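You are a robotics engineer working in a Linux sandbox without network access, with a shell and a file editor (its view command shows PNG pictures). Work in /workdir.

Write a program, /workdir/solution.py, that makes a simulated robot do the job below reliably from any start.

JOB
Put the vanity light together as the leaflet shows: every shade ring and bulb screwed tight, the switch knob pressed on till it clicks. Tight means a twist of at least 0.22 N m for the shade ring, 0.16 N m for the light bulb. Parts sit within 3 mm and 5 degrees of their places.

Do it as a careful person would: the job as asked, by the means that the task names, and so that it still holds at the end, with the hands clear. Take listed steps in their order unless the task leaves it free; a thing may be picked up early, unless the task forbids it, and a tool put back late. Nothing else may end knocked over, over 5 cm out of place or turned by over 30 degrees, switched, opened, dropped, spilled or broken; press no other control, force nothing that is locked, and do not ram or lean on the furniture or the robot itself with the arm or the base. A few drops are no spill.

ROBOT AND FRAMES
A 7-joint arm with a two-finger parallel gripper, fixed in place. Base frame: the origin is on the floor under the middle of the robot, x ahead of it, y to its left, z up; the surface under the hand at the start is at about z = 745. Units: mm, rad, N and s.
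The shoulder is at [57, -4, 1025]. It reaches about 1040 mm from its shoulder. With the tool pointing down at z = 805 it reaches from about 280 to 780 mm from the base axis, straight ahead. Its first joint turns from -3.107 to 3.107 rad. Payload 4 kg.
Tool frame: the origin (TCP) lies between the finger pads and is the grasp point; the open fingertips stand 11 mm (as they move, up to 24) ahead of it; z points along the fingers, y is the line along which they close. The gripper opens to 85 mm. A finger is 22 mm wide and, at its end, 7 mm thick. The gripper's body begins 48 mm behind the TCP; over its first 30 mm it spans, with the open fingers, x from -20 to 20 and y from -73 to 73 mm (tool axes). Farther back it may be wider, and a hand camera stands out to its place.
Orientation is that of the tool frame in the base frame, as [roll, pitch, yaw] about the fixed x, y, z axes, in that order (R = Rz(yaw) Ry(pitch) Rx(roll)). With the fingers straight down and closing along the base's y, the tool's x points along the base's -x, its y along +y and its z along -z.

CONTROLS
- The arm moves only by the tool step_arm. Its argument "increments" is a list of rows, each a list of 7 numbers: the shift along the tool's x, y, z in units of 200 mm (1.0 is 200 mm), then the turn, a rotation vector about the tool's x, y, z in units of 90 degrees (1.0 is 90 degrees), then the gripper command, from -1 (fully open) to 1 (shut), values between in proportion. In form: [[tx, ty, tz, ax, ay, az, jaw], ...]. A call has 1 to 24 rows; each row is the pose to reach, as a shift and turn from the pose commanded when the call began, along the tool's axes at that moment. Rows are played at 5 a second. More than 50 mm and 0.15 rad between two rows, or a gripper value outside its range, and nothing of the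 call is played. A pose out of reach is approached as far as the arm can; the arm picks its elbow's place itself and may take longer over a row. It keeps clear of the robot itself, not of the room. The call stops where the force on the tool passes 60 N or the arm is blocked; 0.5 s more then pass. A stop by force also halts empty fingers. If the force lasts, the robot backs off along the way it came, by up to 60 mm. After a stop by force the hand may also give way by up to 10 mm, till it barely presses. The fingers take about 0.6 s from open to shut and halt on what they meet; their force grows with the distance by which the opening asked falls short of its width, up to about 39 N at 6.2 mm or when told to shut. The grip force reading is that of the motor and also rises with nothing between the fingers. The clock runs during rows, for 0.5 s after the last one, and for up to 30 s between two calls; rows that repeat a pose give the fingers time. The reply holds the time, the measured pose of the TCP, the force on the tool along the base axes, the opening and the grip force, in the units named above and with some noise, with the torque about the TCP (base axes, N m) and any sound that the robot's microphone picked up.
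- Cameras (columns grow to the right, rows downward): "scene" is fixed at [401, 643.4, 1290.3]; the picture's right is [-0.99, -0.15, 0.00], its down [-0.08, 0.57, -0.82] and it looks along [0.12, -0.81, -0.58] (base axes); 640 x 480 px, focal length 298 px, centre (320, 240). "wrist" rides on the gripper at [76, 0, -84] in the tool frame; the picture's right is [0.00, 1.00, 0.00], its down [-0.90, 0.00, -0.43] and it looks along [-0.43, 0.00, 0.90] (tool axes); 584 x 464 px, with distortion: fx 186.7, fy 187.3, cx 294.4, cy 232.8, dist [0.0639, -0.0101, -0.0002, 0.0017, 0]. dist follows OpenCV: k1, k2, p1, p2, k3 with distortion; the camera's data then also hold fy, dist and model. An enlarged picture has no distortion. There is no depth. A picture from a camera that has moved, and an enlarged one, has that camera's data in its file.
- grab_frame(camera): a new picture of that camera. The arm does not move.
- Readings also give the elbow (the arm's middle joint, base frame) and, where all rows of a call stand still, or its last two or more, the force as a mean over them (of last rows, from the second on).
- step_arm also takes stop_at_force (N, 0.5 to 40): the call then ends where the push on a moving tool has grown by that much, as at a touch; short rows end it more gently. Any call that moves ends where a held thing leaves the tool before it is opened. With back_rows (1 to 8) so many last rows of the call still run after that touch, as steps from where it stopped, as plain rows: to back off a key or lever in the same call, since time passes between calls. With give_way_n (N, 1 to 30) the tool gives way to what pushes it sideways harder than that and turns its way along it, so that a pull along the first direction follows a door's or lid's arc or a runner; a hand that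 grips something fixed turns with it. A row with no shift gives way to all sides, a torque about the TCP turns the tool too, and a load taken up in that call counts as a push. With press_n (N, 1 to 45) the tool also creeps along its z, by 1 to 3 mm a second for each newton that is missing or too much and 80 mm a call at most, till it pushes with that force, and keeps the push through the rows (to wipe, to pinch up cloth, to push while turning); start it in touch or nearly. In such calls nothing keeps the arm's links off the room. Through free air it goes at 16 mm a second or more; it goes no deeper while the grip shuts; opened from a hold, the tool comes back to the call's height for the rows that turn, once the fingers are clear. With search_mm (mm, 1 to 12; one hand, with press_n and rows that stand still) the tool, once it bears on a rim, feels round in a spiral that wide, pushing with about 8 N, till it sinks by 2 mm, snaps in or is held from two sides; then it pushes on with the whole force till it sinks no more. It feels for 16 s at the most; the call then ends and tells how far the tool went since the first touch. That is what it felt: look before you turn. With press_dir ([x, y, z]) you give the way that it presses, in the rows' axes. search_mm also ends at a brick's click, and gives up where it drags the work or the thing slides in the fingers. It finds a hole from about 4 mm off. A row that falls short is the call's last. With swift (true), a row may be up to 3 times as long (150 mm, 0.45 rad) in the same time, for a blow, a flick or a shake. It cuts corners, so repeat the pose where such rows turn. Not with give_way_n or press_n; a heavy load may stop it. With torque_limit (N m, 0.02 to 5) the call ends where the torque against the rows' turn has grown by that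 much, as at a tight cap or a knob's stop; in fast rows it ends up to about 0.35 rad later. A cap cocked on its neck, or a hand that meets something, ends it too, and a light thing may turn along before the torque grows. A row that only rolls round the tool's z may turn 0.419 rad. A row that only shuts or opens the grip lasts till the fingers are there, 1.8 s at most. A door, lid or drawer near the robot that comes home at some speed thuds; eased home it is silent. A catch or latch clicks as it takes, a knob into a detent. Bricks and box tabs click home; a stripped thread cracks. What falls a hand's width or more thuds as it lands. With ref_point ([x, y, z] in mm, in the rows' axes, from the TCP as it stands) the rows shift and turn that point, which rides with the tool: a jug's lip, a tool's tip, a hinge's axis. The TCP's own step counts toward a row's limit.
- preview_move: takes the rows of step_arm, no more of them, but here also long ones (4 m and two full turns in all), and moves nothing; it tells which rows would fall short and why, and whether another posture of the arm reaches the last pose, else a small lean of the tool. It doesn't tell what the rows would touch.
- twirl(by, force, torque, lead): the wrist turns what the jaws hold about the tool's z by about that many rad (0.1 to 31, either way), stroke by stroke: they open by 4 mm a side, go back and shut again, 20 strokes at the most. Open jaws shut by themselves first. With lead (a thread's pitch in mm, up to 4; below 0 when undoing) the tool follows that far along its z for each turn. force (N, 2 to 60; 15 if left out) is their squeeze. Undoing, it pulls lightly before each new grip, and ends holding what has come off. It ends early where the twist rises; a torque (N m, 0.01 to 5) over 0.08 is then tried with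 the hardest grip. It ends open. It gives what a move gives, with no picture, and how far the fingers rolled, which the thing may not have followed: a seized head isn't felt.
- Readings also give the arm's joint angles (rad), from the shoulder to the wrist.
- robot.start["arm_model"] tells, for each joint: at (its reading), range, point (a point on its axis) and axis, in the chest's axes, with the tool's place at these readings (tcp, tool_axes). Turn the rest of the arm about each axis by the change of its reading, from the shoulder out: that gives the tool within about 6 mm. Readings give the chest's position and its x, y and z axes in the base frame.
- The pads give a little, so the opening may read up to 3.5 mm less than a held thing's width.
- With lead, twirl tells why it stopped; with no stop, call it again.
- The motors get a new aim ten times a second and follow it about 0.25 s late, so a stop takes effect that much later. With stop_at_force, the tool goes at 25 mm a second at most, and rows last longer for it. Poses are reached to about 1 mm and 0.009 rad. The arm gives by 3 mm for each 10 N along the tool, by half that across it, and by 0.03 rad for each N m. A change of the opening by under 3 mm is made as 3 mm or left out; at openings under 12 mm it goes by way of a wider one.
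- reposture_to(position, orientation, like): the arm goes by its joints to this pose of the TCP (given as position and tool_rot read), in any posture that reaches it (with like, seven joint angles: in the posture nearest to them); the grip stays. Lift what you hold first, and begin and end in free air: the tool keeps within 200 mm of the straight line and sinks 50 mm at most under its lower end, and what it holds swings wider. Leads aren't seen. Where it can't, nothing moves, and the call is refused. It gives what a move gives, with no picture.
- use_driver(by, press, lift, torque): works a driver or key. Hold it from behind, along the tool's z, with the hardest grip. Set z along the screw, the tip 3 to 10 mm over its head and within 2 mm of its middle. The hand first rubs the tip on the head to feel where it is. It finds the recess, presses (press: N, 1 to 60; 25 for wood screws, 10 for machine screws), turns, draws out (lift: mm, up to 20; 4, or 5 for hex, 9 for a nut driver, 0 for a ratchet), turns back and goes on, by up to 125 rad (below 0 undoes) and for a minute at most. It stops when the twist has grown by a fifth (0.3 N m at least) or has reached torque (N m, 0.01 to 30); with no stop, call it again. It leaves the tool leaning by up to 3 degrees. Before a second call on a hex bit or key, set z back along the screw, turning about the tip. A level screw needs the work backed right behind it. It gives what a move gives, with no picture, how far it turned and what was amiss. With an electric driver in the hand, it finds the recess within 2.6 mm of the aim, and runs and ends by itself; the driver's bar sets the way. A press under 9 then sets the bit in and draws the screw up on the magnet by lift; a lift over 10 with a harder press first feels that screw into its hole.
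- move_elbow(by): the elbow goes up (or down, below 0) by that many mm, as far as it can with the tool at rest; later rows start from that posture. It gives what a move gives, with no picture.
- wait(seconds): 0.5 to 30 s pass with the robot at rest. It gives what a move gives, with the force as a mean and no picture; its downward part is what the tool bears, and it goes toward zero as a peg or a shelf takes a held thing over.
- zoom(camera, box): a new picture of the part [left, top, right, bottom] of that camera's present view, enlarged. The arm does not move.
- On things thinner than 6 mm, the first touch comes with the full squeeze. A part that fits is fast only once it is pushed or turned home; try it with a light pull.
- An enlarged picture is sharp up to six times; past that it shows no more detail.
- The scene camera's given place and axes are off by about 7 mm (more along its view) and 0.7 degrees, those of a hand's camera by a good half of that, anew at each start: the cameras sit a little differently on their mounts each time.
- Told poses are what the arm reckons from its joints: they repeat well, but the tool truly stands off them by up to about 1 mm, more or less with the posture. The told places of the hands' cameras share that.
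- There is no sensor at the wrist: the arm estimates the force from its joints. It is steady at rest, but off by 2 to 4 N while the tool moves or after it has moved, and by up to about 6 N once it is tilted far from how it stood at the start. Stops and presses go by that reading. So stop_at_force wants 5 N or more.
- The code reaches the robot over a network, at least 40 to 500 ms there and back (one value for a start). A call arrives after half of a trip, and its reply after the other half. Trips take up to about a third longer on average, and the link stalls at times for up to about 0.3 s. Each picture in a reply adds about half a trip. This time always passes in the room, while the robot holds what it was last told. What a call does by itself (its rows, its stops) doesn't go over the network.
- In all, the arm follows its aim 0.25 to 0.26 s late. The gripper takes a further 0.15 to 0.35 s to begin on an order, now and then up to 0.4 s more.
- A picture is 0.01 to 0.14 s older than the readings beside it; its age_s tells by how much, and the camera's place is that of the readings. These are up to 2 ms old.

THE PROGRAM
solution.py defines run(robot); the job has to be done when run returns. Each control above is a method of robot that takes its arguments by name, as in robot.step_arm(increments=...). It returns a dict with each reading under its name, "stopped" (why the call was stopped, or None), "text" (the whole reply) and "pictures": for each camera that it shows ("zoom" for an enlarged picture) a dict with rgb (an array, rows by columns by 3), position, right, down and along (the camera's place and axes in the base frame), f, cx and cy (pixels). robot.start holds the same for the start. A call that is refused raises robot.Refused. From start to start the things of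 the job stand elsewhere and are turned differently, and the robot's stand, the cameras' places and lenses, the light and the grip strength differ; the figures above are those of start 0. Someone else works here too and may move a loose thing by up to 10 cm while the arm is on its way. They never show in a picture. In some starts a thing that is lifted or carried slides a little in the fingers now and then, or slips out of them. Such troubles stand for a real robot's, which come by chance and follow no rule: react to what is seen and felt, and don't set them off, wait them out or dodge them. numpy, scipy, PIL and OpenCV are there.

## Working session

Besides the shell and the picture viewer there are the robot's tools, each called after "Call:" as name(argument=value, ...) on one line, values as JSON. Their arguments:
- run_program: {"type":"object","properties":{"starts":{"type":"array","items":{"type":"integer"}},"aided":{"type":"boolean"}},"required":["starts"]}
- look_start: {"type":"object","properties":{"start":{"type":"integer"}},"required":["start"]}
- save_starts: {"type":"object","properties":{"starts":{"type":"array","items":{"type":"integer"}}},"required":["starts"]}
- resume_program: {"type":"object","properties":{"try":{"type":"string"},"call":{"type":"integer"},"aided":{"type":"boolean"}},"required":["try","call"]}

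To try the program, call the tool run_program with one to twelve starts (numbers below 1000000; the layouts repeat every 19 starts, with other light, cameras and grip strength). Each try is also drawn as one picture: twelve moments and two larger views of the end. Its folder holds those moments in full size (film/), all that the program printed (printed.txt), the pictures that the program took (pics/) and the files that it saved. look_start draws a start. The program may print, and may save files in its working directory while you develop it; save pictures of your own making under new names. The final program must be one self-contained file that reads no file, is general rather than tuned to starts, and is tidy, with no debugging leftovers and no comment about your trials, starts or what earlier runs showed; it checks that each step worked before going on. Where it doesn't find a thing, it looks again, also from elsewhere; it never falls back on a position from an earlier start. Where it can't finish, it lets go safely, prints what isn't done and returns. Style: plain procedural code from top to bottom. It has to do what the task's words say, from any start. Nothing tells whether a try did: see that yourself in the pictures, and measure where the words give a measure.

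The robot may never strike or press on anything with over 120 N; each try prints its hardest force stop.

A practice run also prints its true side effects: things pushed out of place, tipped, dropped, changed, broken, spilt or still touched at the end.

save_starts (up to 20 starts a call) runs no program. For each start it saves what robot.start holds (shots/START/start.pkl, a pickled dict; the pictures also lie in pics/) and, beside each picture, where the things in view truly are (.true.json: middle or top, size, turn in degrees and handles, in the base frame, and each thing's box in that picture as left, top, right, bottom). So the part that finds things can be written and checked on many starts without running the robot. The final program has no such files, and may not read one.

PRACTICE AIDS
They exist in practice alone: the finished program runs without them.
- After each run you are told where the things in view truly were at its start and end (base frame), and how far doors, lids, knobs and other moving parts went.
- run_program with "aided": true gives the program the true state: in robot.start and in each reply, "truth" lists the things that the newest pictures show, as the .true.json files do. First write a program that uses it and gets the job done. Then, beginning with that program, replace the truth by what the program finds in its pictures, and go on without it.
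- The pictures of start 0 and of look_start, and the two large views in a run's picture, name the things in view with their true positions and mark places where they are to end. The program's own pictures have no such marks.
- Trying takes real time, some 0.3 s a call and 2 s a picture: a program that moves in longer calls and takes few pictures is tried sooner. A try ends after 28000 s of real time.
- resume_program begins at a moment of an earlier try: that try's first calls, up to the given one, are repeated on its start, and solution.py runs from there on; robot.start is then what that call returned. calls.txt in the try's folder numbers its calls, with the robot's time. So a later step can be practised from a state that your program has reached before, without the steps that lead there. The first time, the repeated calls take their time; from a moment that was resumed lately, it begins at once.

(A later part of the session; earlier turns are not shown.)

```bash
cd /workdir; cat dev/p0.py dev/p1.py
```

```text
"""Put the vanity light together: knob, three shades, three shade rings, three bulbs.

Poses are 4 x 4 matrices in the base frame; lengths are in mm and angles in rad. A part's own z is
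its axis, upward as it sits on the lamp. The bar's x runs along its sockets toward the switch stem.
"""
from functools import lru_cache
from itertools import combinations, product
from types import SimpleNamespace

import cv2
import numpy as np
from numpy import pi, radians
from numpy.linalg import inv, norm
from scipy.optimize import least_squares
from scipy.spatial import ConvexHull
from scipy.spatial.transform import Rotation

# The robot.
TABLE_GUESS = 745.0
UPPER_ARM, FOREARM, HAND_LENGTH = 420.8, 314.4, 309.6
CAMERA_PLACE = (76.9, 0.0, -84.5)
CAMERA_AXES = np.array([[0, -0.9028, -0.4301], [1, 0, 0], [0, -0.4301, 0.9028]])
OPEN = 85.0
DOWN = np.diag([1.0, -1.0, -1.0, 1.0])

# The lamp. Heights are over the table.
SOCKET_SPACING, SOCKET_TOP, FLANGE_TOP = 160.0, 72.0, 34.0
STEM_ALONG, STEM_TOP = 252.1, 40.0
GLOBE, HOLDER_GLOBE = 23.5, 63.5

# Half sections (radius, height) of the round things, from the top over the outside to the bottom.
PROFILES = {
    'socket': [(15.17, 0), (19, 0), (19, -30)],
    'mouth': [(15.17, 0), (19, 0), (19, -3)],
    'stem': [(2, 0), (3, -1), (3, -13), (8.85, -13), (8.85, -17)],
    'knob': [(0, 11), (6, 10.3), (12, 8), (12, -11), (3, -11)],
    'ring': [(19.85, 15), (23.2, 15), (23.2, -15), (19.85, -15)],
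    'globe': [(GLOBE * np.sin(a), GLOBE * np.cos(a)) for a in np.linspace(0, 2.0, 13)],
}
PROFILES['bulb'] = PROFILES['globe'] + [(15, -25.5), (13.2, -35.3), (12.7, -54), (5, -59.5), (0, -59.5)]

# For each part: how many there are, the fingers' gap on it and round it, the height of its origin
# where it is set down and where it is home, how far it is held over the former before it goes on,
# and its thread's pitch, the twist to tighten it with and the height over its origin to turn it at.
PARTS = {
    'knob': SimpleNamespace(count=1, width=23.6, opening=46.0, set_at=39.4, home=38.0, rise=20.0),
    'shade': SimpleNamespace(count=3, width=2.9, opening=24.0, set_at=34.0, home=34.0, rise=46.0),
    'ring': SimpleNamespace(count=3, width=47.0, opening=66.0, set_at=61.0, home=52.0, rise=34.0,
                            pitch=3.0, torque=0.45, turn_at=22.0),
    'bulb': SimpleNamespace(count=3, width=46.4, opening=66.0, set_at=119.0, home=108.0, rise=21.0,
                            pitch=3.63, torque=0.38, turn_at=2.0),
}

job = SimpleNamespace()


# ---------------------------------------------------------------- poses

def frame(position=(0, 0, 0), axes=np.eye(3)):
    pose = np.eye(4)
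    pose[:3, :3], pose[:3, 3] = axes, position
    return pose


def shift(x=0.0, y=0.0, z=0.0):
    return frame((x, y, z))


def turn(x=0.0, y=0.0, z=0.0):
    return frame(axes=cv2.Rodrigues(np.array([x, y, z], float))[0])


def placed(pose, points):
    return np.asarray(points, float) @ pose[:3, :3].T + pose[:3, 3]


def turned_about(pose, rotation):
    """The pose turned about its own origin, by a rotation given in base axes."""
    return frame(pose[:3, 3], rotation[:3, :3] @ pose[:3, :3])


def rotation_vector(pose):
    return Rotation.from_matrix(pose[:3, :3]).as_rotvec()


def heading(pose):
    return np.arctan2(pose[1, 0], pose[0, 0])


def tilt(pose):
    """Angle between the pose's z axis and the vertical, whichever way it points."""
    return np.arccos(min(1.0, abs(pose[2, 2])))


def angle_between(a, b):
    return np.arccos(np.clip((np.sum(a[:3, :3] * b[:3, :3]) - 1) / 2, -1, 1))


def distance(a, b):
    return norm(a[:3, 3] - b[:3, 3])


def apart(a, b):
    """Level distance between two poses."""
    return norm(a[:2, 3] - b[:2, 3])


def wrapped(angle):
    return (angle + pi) % (2 * pi) - pi


def unit(vectors):
    return vectors / np.maximum(norm(vectors, axis=-1, keepdims=True), 1e-9)


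def grid(reach_x, reach_y, step):
    """Level offsets that fill a rectangle."""
    xs, ys = (np.arange(-(reach // step), reach // step + 1) * step for reach in (reach_x, reach_y))
    return np.array([(x, y, 0.0) for x in xs for y in ys])


# ---------------------------------------------------------------- shapes

def circle(radius, height, spacing):
    """Points of a circle round the z axis, each with its direction (six columns)."""
    angles = np.linspace(0, 2 * pi, max(8, int(2 * pi * radius / spacing)), endpoint=False)
    c, s, zero = np.cos(angles), np.sin(angles), 0 * angles
    return np.column_stack([radius * c, radius * s, zero + height, -s, c, zero])


def line(start, end, spacing):
    start, end = np.array(start, float), np.array(end, float)
    count = max(1, round(norm(end - start) / spacing))
    points = start + np.outer((np.arange(count) + 0.5) / count, end - start)
    return np.column_stack([points, np.tile(unit(end - start), (count, 1))])


def polygon(corners, spacing):
    return np.vstack([line(a, b, spacing) for a, b in zip(corners, np.roll(corners, -1, axis=0))])


def hexagon(apothem, height):
    """Corners of a hexagon, two of them on the x axis."""
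    angles, radius = np.arange(6) * pi / 3, apothem / np.cos(pi / 6)
    return np.column_stack([radius * np.cos(angles), radius * np.sin(angles), np.full(6, height)])


def rectangle(half_x, half_y, height):
    return np.array([(-half_x, -half_y, height), (half_x, -half_y, height),
                     (half_x, half_y, height), (-half_x, half_y, height)], float)


LEAFLET_FACE = np.array([(0, -210, 0), (0, 210, 0), (135, 210, 265), (135, -210, 265)], float)


@lru_cache(maxsize=None)
def fixed_edges(kind, spacing):
    """Edges of the things that show the same lines from every side."""
    if kind == 'shade':
        rims = [polygon(hexagon(apothem, height), spacing) for apothem, height in ((67.3, 60), (64.3, 60), (44, 2.4))]
        ribs = [line(a, b, 2 * spacing) for a, b in zip(hexagon(45, 4), hexagon(64, 57))]
        return np.vstack(rims + ribs + [circle(20, 2.4, spacing / 3)])
    if kind == 'holder':
        holes = [circle(14.2, 22, spacing) + [x, 0, 0, 0, 0, 0] for x in (-75, 0, 75)]
        return np.vstack(holes + [polygon(rectangle(105, 30, 22), spacing)])
    return polygon(LEAFLET_FACE, spacing)


def round_edges(profile, eye, spacing):
    """Rims and silhouette of a round thing as seen from eye, given in the thing's own frame."""
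    profile = np.array(profile, float)
    steps = unit(np.diff(profile, axis=0))
    normals = np.column_stack([-steps[:, 1], steps[:, 0]])
    off_axis, bearing = max(np.hypot(eye[0], eye[1]), 1e-6), np.arctan2(eye[1], eye[0])
    edges = []
    for index, (radius, height) in enumerate(profile):
        if radius == 0:
            continue
        rim = circle(radius, height, spacing)
        outward = rim[:, :2] @ eye[:2] / radius - radius
        beside = normals[max(0, index - 1):index + 1]
        facing = np.outer(outward, beside[:, 0]) + (eye[2] - height) * beside[:, 1] > 0
        if len(beside) == 1:
            edges.append(rim[facing[:, 0] & (abs(beside[0, 1]) > 0.5)])
        else:
            sharp = beside[0] @ beside[1] < 0.6
            edges.append(rim[facing.any(axis=1) if sharp else facing[:, 0] != facing[:, 1]])
    for top, bottom, normal in zip(profile, profile[1:], normals):
        cosine = (top[0] + normal[1] * (top[1] - eye[2]) / max(normal[0], 1e-6)) / off_axis
        if abs(cosine) < 1:
            for angle in (bearing - np.arccos(cosine), bearing + np.arccos(cosine)):
                ends = [(r * np.cos(angle), r * np.sin(angle), z) for r, z in (top, bottom)]
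                edges.append(line(*ends, spacing))
    return np.vstack(edges)


def outline(kind, pose, eye, spacing):
    """The edges of a thing that show from eye: points and directions in the thing's own frame."""
    if kind not in PROFILES:
        return fixed_edges(kind, spacing * {'shade': 3, 'holder': 2, 'leaflet': 3}[kind])
    eye = placed(inv(pose), eye)
    edges = round_edges(PROFILES[kind], eye, spacing)
    if kind == 'bulb':
        sight = unit(eye - edges[:, :3])
        ahead = -(edges[:, :3] * sight).sum(axis=1)
        passing = norm(edges[:, :3] + sight * ahead[:, None], axis=1)
        edges = edges[(ahead < 0) | (passing > GLOBE - 0.5)]
    return edges


@lru_cache(maxsize=None)
def surface(kind):
    """Points all over a thing, in its own frame."""
    if kind == 'shade':
        loops = [polygon(hexagon(45 + z * 0.36, z), 6) for z in np.linspace(0, 60, 9)]
        return np.vstack(loops + [polygon(hexagon(a, z), 4) for a, z in ((67.5, 60), (64, 60), (36, 2), (27, 2))])[:, :3]
    if kind == 'holder':
        return np.vstack([grid(105, 30, 7.5) + [0, 0, 22], polygon(rectangle(105, 30, 10), 7)[:, :3]])
    if kind == 'leaflet':
        rows = [line((x - 6, -215, z), (x - 6, 215, z), 11) for x, z in np.linspace((0, 0), (135, 270), 28)]
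        return np.vstack(rows + [polygon(rectangle(97, 210, 2) + [97, 0, 0], 11)])[:, :3]
    if kind == 'bar':
        plate = grid(285, 62, 7.75)
        plate = plate[np.hypot(np.maximum(np.abs(plate[:, 0]) - 222.5, 0), plate[:, 1]) < 63] + [0, 0, 22]
        socket = np.vstack([surface('socket') + [0, 0, SOCKET_TOP], circle(35, FLANGE_TOP, 6)[:, :3]])
        return np.vstack([plate, surface('stem') + [STEM_ALONG, 0, STEM_TOP]]
                         + [socket + [k * SOCKET_SPACING, 0, 0] for k in (-1, 0, 1)])
    profile = np.array(PROFILES[kind], float)
    section = np.vstack([np.linspace(a, b, int(norm(b - a) // 6) + 1, endpoint=False)
                         for a, b in zip(profile, profile[1:])] + [profile[-1]])
    return np.vstack([circle(radius, height, 5) for radius, height in section])[:, :3]


@lru_cache(maxsize=None)
def part_boxes(kind):
    """A part as a stack of three boxes, in its own frame."""
    points = surface(kind)
    levels = np.linspace(points[:, 2].min(), points[:, 2].max(), 4)
    slabs = [points[(points[:, 2] > low - 4) & (points[:, 2] < high + 4)] for low, high in zip(levels, levels[1:])]
    return np.array([(slab.min(axis=0), slab.max(axis=0)) for slab in slabs])


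@lru_cache(maxsize=None)
def hand_boxes(gap):
    """The hand as boxes in the tool frame: an array of (lowest corner, highest corner)."""
    half = gap / 2
    tip = fingertip(gap)
    finger = [((-11, half, tip - 7), (11, half + 7, tip)),
              ((-11, half, tip - 40), (11, half + 13, tip - 7)),
              ((-19.5, half * 0.5, tip - 54), (19.5, half + 31, tip - 40)),
              ((-19.5, 0, -84), (19.5, 62 + gap * 0.135, tip - 54))]
    other = [((low[0], -high[1], low[2]), (high[0], -low[1], high[2])) for low, high in finger]
    body = [((-38, -40, -190), (38, 40, -82)), ((-54, -17, -120), (-30, 17, -83)),
            ((30, -20, -135), (96, 20, -82)), ((35, -45, -165), (80, 45, -135)),
            ((-47, -47, -360), (47, 47, -190))]
    return np.array(finger + other + body, float)


def fingertip(gap):
    return np.sqrt(57 ** 2 - (gap / 2 - 6) ** 2) - 32.8


def corners(boxes):
    return boxes[:, np.array(list(product((0, 1), repeat=3))), [0, 1, 2]]


# ---------------------------------------------------------------- moving the arm

def note(reply):
    """Keep the readings of a reply."""
    job.tool = frame(reply['position'], Rotation.from_euler('xyz', reply['tool_rot']).as_matrix())
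    job.gap, job.joints = reply['finger_gap'], reply['joint angles']
    job.heard += str(reply.get('heard') or '')
    return reply


def rows_to(poses):
    steps = [inv(job.tool) @ pose for pose in poses]
    return [[*map(float, step[:3, 3] / 200), *map(float, rotation_vector(step) / (pi / 2)), 1 - 2 * job.opening / OPEN]
            for step in steps]


def in_steps(poses, stride, swing=0.12):
    """The poses on straight lines through these, after the first, at most a stride apart."""
    steps = []
    for start, end in zip(poses, poses[1:]):
        way, rotation = end[:3, 3] - start[:3, 3], rotation_vector(inv(start) @ end)
        count = int(max(norm(way) / stride, norm(rotation) / swing)) + 1
        steps += [shift(*way * k / count) @ start @ turn(*rotation * k / count) for k in range(1, count + 1)]
    return steps


def check_held():
    if job.held is not None and job.gap < PARTS[job.held.kind].width * 0.5:
        raise RuntimeError(f'the {job.held.kind} slipped out of the fingers')


def follow(poses, stride=35.0):
    """Move through free air along these poses, and come to rest."""
    steps = in_steps([job.tool] + poses, stride) + poses[-1:] * 2
    for first in range(0, len(steps), 22):
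        rows = steps[first:first + 22]
        reply = note(job.robot.step_arm(increments=rows_to(rows)))
        check_held()
        if reply['stopped'] or distance(job.tool, rows[-1]) > 8 or angle_between(job.tool, rows[-1]) > 0.03:
            raise RuntimeError(f'the arm did not get where it should ({reply["stopped"]})')


def feel_way(pose, force=8.0):
    """Move straight to the pose, but stop at a touch. Tells how far short the tool ended."""
    steps = in_steps([job.tool, pose], max(3.0, distance(job.tool, pose) / 22))
    note(job.robot.step_arm(increments=rows_to(steps[:24]), stop_at_force=force))
    check_held()
    return distance(job.tool, pose)


def stand(rows, **options):
    return note(job.robot.step_arm(increments=rows_to([job.tool] * rows), **options))


def set_fingers(opening):
    job.opening = opening
    stand(4)


def can_follow(poses):
    return 'would fall short' not in job.robot.preview_move(increments=rows_to(poses))


def polar(pose):
    """A tool pose as azimuth and radius from the shoulder, height, lean (two values) and twist."""
    x, y = pose[:2, 3] - job.shoulder[:2]
    azimuth = np.arctan2(y, x)
    local = turn(z=-azimuth) @ pose @ DOWN
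    lean = unit(np.array([-local[1, 2], local[0, 2]])) * np.arccos(np.clip(local[2, 2], -1, 1))
    return np.array([azimuth, np.hypot(x, y), pose[2, 3], *lean, heading(turn(*-lean) @ local)])


def from_polar(azimuth, radius, height, lean_x=0.0, lean_y=0.0, twist=0.0):
    return (shift(*job.shoulder[:2]) @ turn(z=azimuth) @ shift(radius, 0, height)
            @ turn(lean_x, lean_y) @ turn(z=twist) @ DOWN)


def wrist(pose):
    """The wrist's place as seen from the shoulder."""
    return pose[:3, 3] - HAND_LENGTH * pose[:3, 2] - job.shoulder


def joint_angles(pose):
    """The seven joint angles for a pose within reach, with the elbow up and the wrist not flipped."""
    x, y, z = wrist(pose)
    span = min(norm((x, y, z)), UPPER_ARM + FOREARM - 0.1)
    base = np.arctan2(y, x)
    lift = np.arctan2(np.hypot(x, y), z) - np.arccos((UPPER_ARM ** 2 + span ** 2 - FOREARM ** 2) / (2 * UPPER_ARM * span))
    bend = np.arccos((span ** 2 - UPPER_ARM ** 2 - FOREARM ** 2) / (2 * UPPER_ARM * FOREARM))
    hand = turn(y=-lift - bend) @ turn(z=-base) @ pose
    swivel, flex = np.arctan2(hand[1, 2], hand[0, 2]), np.arccos(np.clip(hand[2, 2], -1, 1))
    roll = np.arctan2(hand[2, 1], hand[2, 0])
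    if abs(swivel) > 2.2:
        swivel, flex, roll = wrapped(swivel + pi), -flex, wrapped(roll + pi)
    return np.array([base, lift, 0.0, bend, -swivel, flex, roll])


def within_reach(pose):
    """The pose, moved toward or away from the robot as far as the arm needs."""
    x, y, z = wrist(pose)
    level = np.hypot(x, y)
    allowed = np.clip(level, np.sqrt(max(275 ** 2 - z ** 2, 150 ** 2)), np.sqrt(max(726 ** 2 - z ** 2, 150 ** 2)))
    return shift(*np.array([x, y]) * (allowed / level - 1)) @ pose


def pointing_down(point, twist=0.0):
    """The tool at the point, as nearly upright as the arm's reach allows."""
    azimuth, radius, height = polar(frame(point, DOWN[:3, :3]))[:3]
    poses = (from_polar(azimuth, radius, height, 0, -lean, twist) for lean in radians(np.arange(0, 60, 0.25)))
    return next(pose for pose in poses if norm(wrist(pose)) < 731)


def reposture(pose):
    """Go by the joints to a pose high in free air, and end with the elbow up."""
    note(job.robot.reposture_to(position=pose[:3, 3].tolist(), like=joint_angles(pose).tolist(),
                                orientation=Rotation.from_matrix(pose[:3, :3]).as_euler('xyz').tolist()))
    follow([pose])
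```

```bash
cd /workdir; cat dev/p2.py dev/p3.py
```

```text
# ---------------------------------------------------------------- seeing

def as_picture(shot, tool_position, gap, load=None):
    axes = np.column_stack([shot['right'], shot['down'], shot['along']])
    smooth = cv2.GaussianBlur(np.sqrt(shot['rgb'].astype(np.float32) / 255), (0, 0), 0.9)
    picture = SimpleNamespace(smooth=smooth, f=shot['f'], centre=np.array([shot['cx'], shot['cy']]), maps={},
                              tool=frame(tool_position, Rotation.from_matrix(axes @ CAMERA_AXES.T).as_matrix()),
                              clear=np.zeros(smooth.shape[:2], np.uint8))
    picture.clear[3:-3, 3:-3] = 1
    hide_hand(picture, gap, load)
    return picture


def take_picture(box, load=None):
    reply = note(job.robot.zoom(camera='wrist', box=box))
    return as_picture(reply['pictures']['zoom'], reply['position'], job.gap, load)


def picture_of(points, margin, load=None):
    """A picture from the hand's camera, enlarged to show these points and a margin round them."""
    lens = job.robot.start['pictures']['wrist']
    size = np.array(lens['rgb'].shape[1::-1])
    seen = placed(inv(job.tool @ job.mount), points)
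    rays = seen[:, :2] / np.maximum(seen[:, 2:], 20)
    pixels = rays * (1 + lens['dist'][0] * np.minimum((rays ** 2).sum(axis=1, keepdims=True), 2)) * lens['f']
    low, high = pixels.min(axis=0), pixels.max(axis=0)
    span = size * np.clip(((high - low + 2 * margin * lens['f'] / max(seen[:, 2].mean(), 20)) / size).max(), 1 / 6, 1)
    corner = np.clip((low + high - span) / 2 + [lens['cx'], lens['cy']], 0, size - span)
    return take_picture([int(round(v)) for v in (*corner, *(corner + span))], load)


def camera(picture):
    return picture.tool @ job.mount


def project(picture, points):
    seen = placed(inv(camera(picture)), points)
    return picture.centre + picture.f * seen[..., :2] / np.maximum(seen[..., 2:], 1.0)


def hide(picture, points):
    """Leave the part of the picture that these points span out of all matching."""
    hull = cv2.convexHull(np.clip(project(picture, points), -9000, 9000).astype(np.int32))
    cv2.fillConvexPoly(picture.clear, hull, 0)
    cv2.polylines(picture.clear, [hull], True, 0, 7)


def hide_hand(picture, gap, load):
    for box in corners(hand_boxes(round(gap))[[0, 1, 2, 4, 5, 6]]):
        hide(picture, placed(picture.tool, box))
    if load is not None:
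        hide(picture, placed(picture.tool @ load[1], hiding_points(load[0])))


def pixel_size(picture, pose):
    return norm(pose[:3, 3] - camera(picture)[:3, 3]) / picture.f


def in_view(picture, pixels):
    height, width = picture.clear.shape
    columns, rows = np.clip(pixels[..., 0], 0, width - 1), np.clip(pixels[..., 1], 0, height - 1)
    return picture.clear[rows.astype(int), columns.astype(int)] > 0


def sample(picture, pixels):
    pixels = pixels.astype(np.float32)
    return cv2.remap(picture.smooth, pixels[..., 0], pixels[..., 1], cv2.INTER_LINEAR,
                     borderMode=cv2.BORDER_REPLICATE)


def edge_pixels(picture, pose, edges):
    """Where the edges fall in the picture, and their normals there."""
    pixels = project(picture, placed(pose, edges[:, :3]))
    along = unit(project(picture, placed(pose, edges[:, :3] + 0.1 * edges[:, 3:])) - pixels)
    return pixels, np.column_stack([-along[:, 1], along[:, 0]])


def edge_maps(picture, shrink, slack):
    """For each of eight directions, how clearly (0 to 1) an edge runs so within slack pixels."""
    if (shrink, slack) not in picture.maps:
        image = cv2.resize(picture.smooth, None, fx=1 / shrink, fy=1 / shrink, interpolation=cv2.INTER_AREA)
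        dx, dy = cv2.Sobel(image, -1, 1, 0) / 8, cv2.Sobel(image, -1, 0, 1) / 8
        across = [norm(dx * np.cos(a) + dy * np.sin(a), axis=2) for a in np.arange(8) * pi / 8]
        near = cv2.getStructuringElement(cv2.MORPH_ELLIPSE, (2 * slack + 1,) * 2)
        maps = []
        for index in range(8):
            strength = np.maximum(across[index] - 1.5 * across[(index + 4) % 8] - 0.003, 0)
            maps.append(cv2.GaussianBlur(cv2.dilate(strength / (strength + 0.012), near), (3, 3), 0.7))
        picture.maps[shrink, slack] = np.array(maps, np.float32)
    return picture.maps[shrink, slack]


def match(kind, pose, offsets, pictures, step):
    """How well (0 to 1) the thing's outline lies on edges, for the pose moved by each offset."""
    total, count = np.zeros(len(offsets)), np.zeros(len(offsets))
    middle = shift(*offsets.mean(axis=0)) @ pose
    for picture in pictures:
        view = camera(picture)
        spread = placed(inv(view), pose[:3, 3] + offsets)
        if kind != 'leaflet' and not in_view(picture, project(picture, pose[:3, 3] + offsets[::7])).any():
            continue
        edges = outline(kind, middle, view[:3, 3], max(3.5, 1.2 * step))
        normals = edge_pixels(picture, middle, edges)[1]
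        directions = np.round(np.arctan2(normals[:, 1], normals[:, 0]) * 8 / pi).astype(int) % 8
        size = pixel_size(picture, middle)
        shrink = max(1, int(0.5 * step / size))
        maps = edge_maps(picture, shrink, round(0.4 * step / size / shrink))
        seen = (spread[:, None] + edges[:, :3] @ pose[:3, :3].T @ view[:3, :3]).astype(np.float32)
        pixels = seen[..., :2] * (picture.f / np.maximum(seen[..., 2:], 1)) + (picture.centre + 0.5).astype(np.float32)
        visible = in_view(picture, pixels)
        cells = np.where(visible[..., None], pixels / shrink, 0).astype(np.int32)
        rows, columns = np.minimum(cells[..., 1], maps.shape[1] - 1), np.minimum(cells[..., 0], maps.shape[2] - 1)
        total += (maps[directions, rows, columns] * visible).mean(axis=1)
        count += visible.mean(axis=1)
    return total / np.maximum(count + 0.05, 0.4)


def scan(kind, poses, offsets, pictures, step, keep=1, spread=20.0):
    """The best matching poses, out of the given ones moved by the offsets, lying spread apart."""
    if len(offsets) == 0:
        return []
    tiles = np.unique((offsets - offsets.min(axis=0)) // 130, axis=0, return_inverse=True)[1].ravel()
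    scores = np.zeros((len(poses), len(offsets)))
    for tile, (index, pose) in product(range(tiles.max() + 1), enumerate(poses)):
        scores[index, tiles == tile] = match(kind, pose, offsets[tiles == tile], pictures, step)
    which, best, found = scores.argmax(axis=0), scores.max(axis=0), []
    while len(found) < keep and best.max() > 0.15:
        top = best.argmax()
        found.append(shift(*offsets[top]) @ poses[which[top]])
        best[norm(offsets - offsets[top], axis=1) < spread] = 0
    return found


def nearest_edges(picture, kind, pose, reach):
    """Pair the outline's points with the edges that the picture shows within reach of them."""
    size = pixel_size(picture, pose)
    edges = outline(kind, pose, camera(picture)[:3, 3], max(1.5, 2 * size))
    pixels, normals = edge_pixels(picture, pose, edges)
    shown = in_view(picture, pixels)
    span = max(1.5, reach / size)
    steps = np.arange(-np.ceil(span) - 1.5, np.ceil(span) + 2, 0.5)
    rays = np.clip(pixels[:, None] + normals[:, None] * steps[None, :, None], -99, 9999)
    sideways = normals[:, None, ::-1] * [-1, 1]
    left, middle, right = (sample(picture, rays + k * sideways) for k in (-1, 0, 1))
    colours = (left + middle + right) / 3
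    across = norm(colours[:, 4:] - colours[:, :-4], axis=2) / 2
    lengthwise = norm(right - left, axis=2)[:, 3:-3] / 2
    before, peak, after = across[:, :-2], across[:, 1:-1], across[:, 2:]
    good = (peak >= before) & (peak > after) & (peak > 0.005) & (peak > 1.7 * lengthwise)
    merit = good * peak / (peak + 0.02) * np.exp(-(steps[3:-3] / span) ** 2)
    pick = np.arange(len(edges)), merit.argmax(axis=1)
    fine = 0.25 * (before[pick] - after[pick]) / np.minimum(before[pick] - 2 * peak[pick] + after[pick], -1e-9)
    found = pixels + normals * (steps[3:-3][pick[1]] + np.clip(fine, -0.5, 0.5))[:, None]
    real = good[pick] & shown
    return SimpleNamespace(picture=picture, points=edges[real, :3], found=found[real], normals=normals[real],
                           grain=max(1.0, 0.25 / size), shown=shown.sum(), whole=len(edges))


def fit(kind, pose, pictures, slack, axes=np.eye(3), reaches=(3.0, 1.5, 0.8)):
    """Pull the outline onto the edges. slack: how far it may shift along and turn about the axes.

    Gives the pose and the share of its outline that then lies on edges.
    """
    slack, change = np.array(slack, float), np.zeros(6)

    def moved(change):
        step = change * slack
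        return shift(*axes @ step[:3]) @ turned_about(pose, turn(*axes @ step[3:]))

    def misses(change):
        now = moved(change)
        return np.concatenate([((project(p.picture, placed(now, p.points)) - p.found) * p.normals).sum(axis=1) / p.grain
                               for p in pairs])

    for reach in reaches:
        pairs = [nearest_edges(picture, kind, moved(change), reach) for picture in pictures]
        pairs = [p for p in pairs if p.shown > 0.2 * p.whole]
        if sum(len(p.points) for p in pairs) < 10:
            return pose, 0.0
        pictures = [p.picture for p in pairs]
        width = max(0.6, reach / 3 / max(0.25, min(pixel_size(picture, pose) for picture in pictures)))
        for _ in range(3):
            miss = misses(change)
            slopes = np.column_stack([misses(change + nudge) - miss for nudge in np.eye(6) * 0.01]) / 0.01
            weighted = slopes.T / (width ** 2 + miss ** 2) / 4
            change -= np.linalg.solve(weighted @ slopes + np.eye(6), weighted @ miss + change)
    expected = max(sum(p.shown for p in pairs), 0.6 * pairs[0].whole)
    return moved(change), np.sum(np.abs(misses(change)) < 1.0) / expected


def brightness(pictures, points):
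    """Median brightness at these points of the room, for each picture (nan where few are in view)."""
    levels = []
    for picture in pictures:
        pixels = project(picture, points)
        pixels = pixels[in_view(picture, pixels)]
        levels.append(np.median(sample(picture, pixels[None])) ** 2 if len(pixels) > len(points) / 2 else np.nan)
    return np.array(levels)


# ---------------------------------------------------------------- finding the things

FLAT = (5, 5, 0.01, 0.001, 0.001, 0.1)
UPRIGHT = (4, 4, 4, 0.001, 0.001, 0.001)
SCAN_STEP = {'knob': 3.0, 'ring': 3.0, 'bulb': 3.0, 'shade': 6.0, 'holder': 8.0}
SURE = {'knob': 0.4, 'ring': 0.5, 'bulb': 0.45, 'shade': 0.4, 'holder': 0.55}
FOOTPRINT = {'knob': 18, 'ring': 28, 'bulb': 28, 'shade': 55, 'holder': 60}


def socket_pose(index):
    return job.bar @ shift((index - 1) * SOCKET_SPACING, 0, SOCKET_TOP)


def stem_pose():
    return job.bar @ shift(STEM_ALONG, 0, STEM_TOP)


def sighting(index, picture, pose):
    """A socket's number, the tool's pose, and the socket's place in the camera's own frame."""
    return index, picture.tool, placed(inv(camera(picture)), pose[:3, 3])


def find_bar(pictures):
    """Find three evenly spaced sockets in a row, set the bar's pose by them and give their sightings."""
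    seen = []
    level = shift(z=job.table + SOCKET_TOP)
    for picture in pictures:
        spots = grid(650, 650, 3.0)
        spots = spots[norm(spots, axis=1) < 650] + camera(picture)[:3, 3] * [1, 1, 0]
        for margin in ((-22, -22, 0), (-22, 22, 0), (22, -22, 0), (22, 22, 0)):
            spots = spots[in_view(picture, project(picture, placed(level, spots + margin)))]
        for pose in scan('socket', [level], spots, [picture], 3.0, keep=6, spread=35):
            pose, score = fit('socket', pose, [picture], FLAT)
            if score > 0.45:
                seen.append((picture, pose, score))
    best, sightings = 0.0, []
    for (_, first, _), (_, last, _) in combinations(seen, 2):
        along = last[:3, 3] - first[:3, 3]
        if abs(norm(along) - 2 * SOCKET_SPACING) > 20:
            continue
        bar = shift(*first[:2, 3] + along[:2] / 2, job.table) @ turn(z=np.arctan2(along[1], along[0]))
        groups = [[s for s in seen if apart(s[1], bar @ shift(k * SOCKET_SPACING)) < 18] for k in (-1, 0, 1)]
        merit = np.prod([sum(s[2] ** 2 for s in group) for group in groups])
        if merit > best:
            best, job.bar = merit, bar
            sightings = [sighting(index, *s[:2]) for index, group in enumerate(groups) for s in group]
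    return sightings


def calibrate(sightings):
    """Work out from sightings of the sockets where the camera sits on the hand, and where the bar is."""
    told, bar = frame(CAMERA_PLACE, CAMERA_AXES), shift(z=TABLE_GUESS - job.bar[2, 3]) @ job.bar

    def misses(change):
        job.mount = told @ shift(*change[:3]) @ turn(*change[3:6] / 500)
        job.bar = bar @ shift(*change[6:9]) @ turn(z=change[9] / 300)
        errors = []
        for index, tool, point in sightings:
            expected = placed(inv(tool @ job.mount), socket_pose(index)[:3, 3])
            errors.extend((expected * point[2] / expected[2] - point)[:2] / (0.15 + point[2] / 2000))
            errors.append((expected[2] - point[2]) * (point[2] < 280))
        return np.r_[change[:6] / 4, change[8] / 2, 2 * np.arcsinh(np.array(errors) / 2)]

    misses(least_squares(misses, np.zeros(10), loss='soft_l1', f_scale=2).x)
    job.table = job.bar[2, 3]


def resting(yaw, height, pitch=0.0):
    return shift(z=job.table + height) @ turn(z=yaw) @ turn(y=pitch)


def resting_poses(kind, toppled=False):
    """The ways in which a thing can rest at the origin of the table."""
    if kind == 'shade':
        return [resting(yaw, 0) for yaw in np.arange(6) * pi / 18]
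    if kind == 'holder':
        return [resting(yaw, 0) for yaw in np.arange(20) * pi / 20]
    if kind == 'bulb':
        return [resting(yaw, GLOBE, radians(78)) for yaw in np.arange(36) * pi / 18]
    radius, half_height = np.max(PROFILES[kind], axis=0)
    if toppled:
        return [resting(yaw, radius, pi / 2) for yaw in np.arange(12 if kind == 'ring' else 24) * pi / 12]
    return [resting(0, half_height)]


def right_colour(kind, pose, pictures):
    """The knob is darker than what lies round it, a globe is brighter."""
    if kind not in ('knob', 'bulb', 'globe'):
        return True
    radius = 12 if kind == 'knob' else GLOBE
    inside = brightness(pictures, pose[:3, 3] + circle(radius * 0.4, radius * 0.4, 2)[:, :3])
    around = brightness(pictures, pose[:3, 3] + circle(radius * 1.7, 0, 4)[:, :3])
    ratios = (inside / around)[np.isfinite(inside / around)]
    return len(ratios) > 0 and (np.median(ratios) < 0.75 if kind == 'knob' else np.median(ratios) > 1.03)


def settle(kind, pose, pictures):
    """Fit a thing that rests on the table or in the holder. Gives its pose and how sure that is (0 to 1)."""
    if kind == 'bulb' and tilt(pose) < 0.5:
        pose, score = fit('globe', pose, pictures, (4, 4, 1, 0.001, 0.001, 0.001))
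    else:
        level = turn(z=np.arctan2(pose[1, 2], pose[0, 2]))[:3, :3]
        pitch = 0.03 if kind == 'bulb' else 0.001
        pose, score = fit(kind, pose, pictures, (5, 5, 0.3, 0.001, pitch, 0.1), level, (5, 3, 1.5, 0.8))
    return pose, score * right_colour(kind, pose, pictures)


def search(kind, pictures, middle, reach, count, taken=(), toppled=False):
    """Up to count poses, best first, of things of this kind within reach (x, y in the bar's axes) of middle."""
    step = SCAN_STEP[kind]
    spots = placed(frame(middle[:3, 3] * [1, 1, 0], job.bar[:3, :3]), grid(*reach, step))
    on_bar = np.abs(placed(inv(job.bar), spots))
    spots = spots[np.hypot(np.maximum(on_bar[:, 0] - 222, 0), on_bar[:, 1]) > 66]
    for other in taken:
        spots = spots[norm(spots[:, :2] - other.pose[:2, 3], axis=1) > FOOTPRINT[other.kind]]
    if kind == 'bulb':
        globes = scan('globe', resting_poses('globe'), spots, pictures, step, count + 6, 30)
        poses = [pose for globe in globes for pose in
                 scan(kind, resting_poses(kind), grid(2, 2, 2) + globe[:3, 3] * [1, 1, 0], pictures, 2.0)]
        holes = [job.holder @ shift(x, 0, HOLDER_GLOBE) for x in (-75, 0, 75) if job.holder is not None]
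        poses += [pose for hole in holes if apart(hole, middle) < max(reach) and
                  all(apart(hole, other.pose) > 20 for other in taken)
                  for pose in scan('globe', [hole], grid(6, 6, 2), pictures, 2.0)]
    else:
        poses = scan(kind, resting_poses(kind, toppled), spots, pictures, step, count + 3, 30)
    found = []
    for pose, score in sorted((settle(kind, pose, pictures) for pose in poses), key=lambda f: -f[1]):
        if score > SURE[kind] and all(apart(pose, other) > 1.5 * FOOTPRINT[kind] for other in found):
            found.append(pose)
    return found[:count]


def find_leaflet(pictures):
    """The leaflet stands behind the bar. Its pose: the middle of its lower edge, x toward its back."""
    behind = job.bar @ turn(z=np.sign(placed(inv(job.bar), job.shoulder)[1]) * -pi / 2)
    poses = [frame((0, 0, job.table), (behind @ turn(z=yaw))[:3, :3]) for yaw in radians(np.arange(-24, 25, 2))]
    spots = placed(behind, grid(120, 240, 8.0) + [190, 0, 0]) * [1, 1, 0]
    fits = [fit('leaflet', pose, pictures, FLAT, reaches=(8, 5, 3))
            for pose in scan('leaflet', poses, spots, pictures, 8.0, 3, 15)]
    pose, score = max(fits, key=lambda f: f[1], default=(None, 0))
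    return pose if score > 0.3 else None
```

```bash
cd /workdir; cat dev/p4.py dev/dbg.py
```

```text
# ---------------------------------------------------------------- planning

def obstacles(without=(), extra=()):
    things = [(thing.kind, thing.pose) for thing in job.parts if thing is not job.held
              and not any(thing is other for other in without)]
    things += [('bar', job.bar), ('holder', job.holder), ('leaflet', job.leaflet), *extra]
    return np.vstack([placed(pose, surface(kind)) for kind, pose in things if pose is not None])


def box_clearance(pose, boxes, points):
    """The least distance, up to 30, from these boxes to the points and to the table."""
    over_table = placed(pose, corners(boxes))[..., 2].min() - job.table
    local = (points - pose[:3, 3]) @ pose[:3, :3]
    local = local[((local > boxes[:, 0].min(axis=0) - 30) & (local < boxes[:, 1].max(axis=0) + 30)).all(axis=1), None]
    outside = np.maximum(np.maximum(boxes[:, 0] - local, local - boxes[:, 1]), 0)
    return min(over_table, np.sqrt((outside ** 2).sum(axis=2).min(initial=900.0)))


def clearance(tool, points, gap, load=None):
    """Room left round the hand, and round its load: (kind, pose in the tool frame)."""
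    room = box_clearance(tool, hand_boxes(round(gap)), points)
    return room if load is None else min(room, box_clearance(tool @ load[1], part_boxes(load[0]), points))


def routes(start, end, points, gap, load=None, roll=None):
    """Ways from start to end that keep clear of everything, the more direct and lower ones first."""
    def room(poses):
        return min(clearance(pose, points, gap, load) for pose in poses)

    at_ends = min(room([start, end]), 8) - 2
    near = distance(start, end) < 130 and angle_between(start, end) < 0.6
    if near and room(in_steps([start, end], 10)) >= at_ends:
        yield [end]
    first, last = polar(start), polar(end)
    first[5] += 0 if roll is None else wrapped(first[5] - roll) + roll - first[5]
    turns = [0, -2 * pi * np.sign(last[5] - first[5])] if abs(last[5] - first[5]) > 2.5 else [0]
    for extra, inward in product(turns, (0, 120)):
        for rise in range(0, 280, 20):
            mixes = np.linspace(first, last + [0, 0, 0, 0, 0, extra], 7)
            mixes[:, 2] = max(first[2], last[2]) + rise
            mixes[1:-1, 1] -= inward
            level = [within_reach(from_polar(*mix)) for mix in mixes]
            if all(room([pose]) > 18 for pose in level[:1] + in_steps(level, 25, 0.2)):
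                if room(in_steps([start, level[0]], 10) + in_steps([level[-1], end], 10)) >= at_ends:
                    yield level + [end]
                break


def load_in_hand():
    return None if job.held is None else (job.held.kind, job.hold)


def way_to(pose):
    """A clear way from where the tool is that the arm can follow, or None."""
    ways = routes(job.tool, pose, obstacles(), job.gap, load_in_hand(), job.joints[6])
    return next((way for way in ways if can_follow(way)), None)


def travel(pose):
    way = way_to(pose)
    if way is None:
        raise RuntimeError('no clear way for the arm')
    follow(way)


def strain(pose):
    """How awkward a pose is for the arm (inf: out of reach, or outside the area known to be free)."""
    span = norm(wrist(pose))
    outside = job.area[:, :2] @ (wrist(pose) + job.shoulder)[:2] + job.area[:, 2]
    if not 258 < span < 730 or pose[2, 2] > -0.1 or outside.max() > 130:
        return np.inf
    swivel, flex, roll = joint_angles(pose)[4:]
    if abs(flex) > 1.95 or abs(roll) > 2.85:
        return np.inf
    return ((max(span - 700, 295 - span, 0) / 35) ** 2 + (roll / 2.7) ** 4 + (swivel / 2.0) ** 4 + 0.5 * (flex < 0)
            + 0.5 * (abs(flex) < 0.25) * abs(swivel) + (tilt(pose) / 0.8) ** 2 + max(outside.max(), 0) / 100)


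def best_poses(poses, rise, points, gap, count, biases=None):
    """The easiest of these poses for the open hand to come to and go from, each with its cost."""
    boxes = hand_boxes(round(gap)).copy()
    boxes[:, 0, 2] -= 50
    lowest = corners(boxes[[0, 4, 2, 6, 9, 10]]).reshape(-1, 3)
    costs = np.array([strain(pose) if (lowest @ pose[2, :3]).min() + pose[2, 3] > job.table + 2 else np.inf
                      for pose in poses]) + (0 if biases is None else biases)
    found = []
    for index in np.argsort(costs)[:np.isfinite(costs).sum()]:
        pose = poses[index]
        if len(found) >= count and costs[index] > sorted(f[0] for f in found)[count - 1]:
            break
        if all(250 < norm(wrist(other)) < 733 for other in (pose @ shift(z=-30), shift(z=rise) @ pose)):
            room = box_clearance(pose, boxes, points)
            if room > 2:
                found.append((costs[index] + (max(8 - room, 0) / 4) ** 2, pose))
    return sorted(found, key=lambda f: f[0])[:count]


def holds(kind):
    """The ways to hold a part: (cost, the tool's pose in the part's frame)."""
    if kind == 'shade':
        wall = shift(0, 65.5, 60) @ turn(x=radians(-20))
        return [(abs(lean) + 0.02 * abs(along), wall @ shift(along, 0, -18) @ turn(y=lean) @ DOWN @ turn(z=flip) @ shift(z=-10))
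                for lean in radians([0, 15, -15, 30, -30, 42, -42, 52, -52, 60, -60])
                for along in {0, -6 * round(lean)} for flip in (0, pi)]
    if kind == 'bulb':
        return [(0.8 * (lean < 0) + 2 * abs(skew), turn(y=lean) @ turn(x=skew) @ DOWN @ shift(z=-6))
                for lean in radians([0, *range(9, 85, 10), *range(-9, -85, -10)]) for skew in radians([0, 14, -14])]
    height, depth = {'knob': (7, 11), 'ring': (7, 12.5)}[kind]
    return [(1.5 * abs(lean), shift(z=height) @ turn(y=lean) @ DOWN @ shift(z=-depth))
            for lean in radians([0, 5, -5, 12, -12, 20, -20, 30, -30, 45, -45, 60, -60])]


def spun(kind, pose, hold):
    """The tool's poses for one hold on a part, for all turns of the part that look alike."""
    count = 6 if kind == 'shade' else 24
    return [pose @ turn(z=2 * pi * k / count) @ hold for k in range(count)]


def transfers(part, goal, rise, now=None, then=None):
    """(cost, tool pose to take the part, tool pose to put it at the goal), cheapest first."""
    now = obstacles() if now is None else now
    then = obstacles([part]) if then is None else then
    opening, options = PARTS[part.kind].opening, []
    for cost, hold in holds(part.kind):
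        picks = best_poses(spun(part.kind, part.pose, hold), 25, now, opening, 2)
        places = best_poses(spun(part.kind, goal, hold), rise, then, opening, 3) if picks else []
        options += [(cost + a + b + 0.1 * abs(polar(pick)[5] - polar(place)[5]), pick, place)
                    for (a, pick), (b, place) in product(picks, places)]
    return sorted(options, key=lambda option: option[0])


def backed_off(pick):
    return within_reach(pick @ shift(z=-85))


def choose_transfer(part, goal, rise):
    """The cheapest transfer whose whole way the arm can follow from where it is: (pick, place)."""
    about = PARTS[part.kind]
    for _, pick, place in transfers(part, goal, rise)[:40]:
        load, lifted = (part.kind, inv(pick) @ part.pose), shift(z=25) @ pick
        there = next(routes(job.tool, backed_off(pick), obstacles(), about.opening, None, job.joints[6]), None)
        if there is None:
            continue
        for carry in routes(lifted, shift(z=rise) @ place, obstacles([part]), about.width, load):
            if can_follow(there + [pick, lifted] + carry + [place]):
                return pick, place
    raise RuntimeError(f'found no way to take the {part.kind} to its place')


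def hiding_points(kind):
    """The points of a held part that block the view; a shade's glass does not."""
    return surface(kind)[surface(kind)[:, 2] < 5] if kind == 'shade' else surface(kind)


def viewpoint(near, target, radius):
    """Go to a pose close to near from which the camera sees a level circle past the fingers and their load."""
    probe = SimpleNamespace(tool=np.eye(4), f=187.0, centre=np.array([294.0, 233.0]), clear=np.zeros((464, 584), np.uint8))
    probe.clear[50:-50, 70:-70] = 1
    hide_hand(probe, job.gap, load_in_hand())
    rim, points = placed(target, circle(radius, 0, 6)[:, :3]), obstacles()
    offsets = [offset + [0, 0, z] for offset in grid(90, 90, 15) for z in (0, 15, 30, 60, 90)]
    tries = 0
    for offset in sorted(offsets, key=lambda offset: norm(offset * [1, 1, 1.5])):
        pose = shift(*offset) @ near
        if (in_view(probe, project(probe, placed(inv(pose), rim))).all() and 262 < norm(wrist(pose)) < 728
                and clearance(pose, points, job.gap, load_in_hand()) > 12):
            way, tries = way_to(pose), tries + 1
            if way is not None:
                return follow(way)
            if tries == 8:
                break
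    raise RuntimeError('found no place to look from')


import pickle, time, traceback
np.set_printoptions(precision=2, suppress=True, linewidth=200)
_L = SimpleNamespace(n=0, t=0, calls=0, f=None, t0=time.time())
def log(*a, dbg=None):
    s = f'[{_L.calls} {_L.t:.0f}s] ' + ' '.join(str(np.round(x, 2) if isinstance(x, float) else x) for x in a)
    if dbg is not None:
        pic, kind, pose = dbg
        im = (pic.smooth ** 2 * 255).astype(np.uint8); im[pic.clear == 0] //= 2
        e = outline(kind, pose, camera(pic)[:3, 3], 2.)
        for u in project(pic, placed(pose, e[:, :3])): cv2.circle(im, tuple(int(round(v)) for v in np.clip(u, -999, 999)), 1, (255, 0, 0), -1)
        cv2.imwrite(f'd{_L.calls:03d}_{a[0]}_{kind}.jpg', im[..., ::-1])
    _L.f.write(s + '\n'); _L.f.flush()
class _R:
    def __init__(s, r): s.r = r; s.start = r.start; s.Refused = r.Refused
    def __getattr__(s, n):
        def f(**k):
            r = getattr(s.r, n)(**k); _L.calls += 1; _L.t = r.get('time_s', _L.t)
            if n != 'twirl' and (r.get('stopped') or r.get('heard')): log('  >>', n, r.get('stopped'), r.get('heard'), r.get('position'), r.get('force'), r.get('finger_gap'))
            if n == 'twirl' and r.get('heard'): log('  >> heard', r['heard'])
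            if 'would fall short' in r: log('  preview:', r['would fall short'][:150])
            return r
        return f
def print(*a):
    import builtins; log('PRINT', *a); builtins.print(*a)
    if 'rouble' in a[0] or 'Stopped' in a[0]: log(' / '.join(f'{f.name}:{f.lineno}' for f in traceback.extract_tb(__import__('sys').exc_info()[2])), 'q', job.joints)
_run = run
def run(robot):
    _L.f = open('log.txt', 'w')
    try: _run(_R(robot))
    finally: log('end; real', round(time.time() - _L.t0), 'cpu', round(time.process_time()))
```

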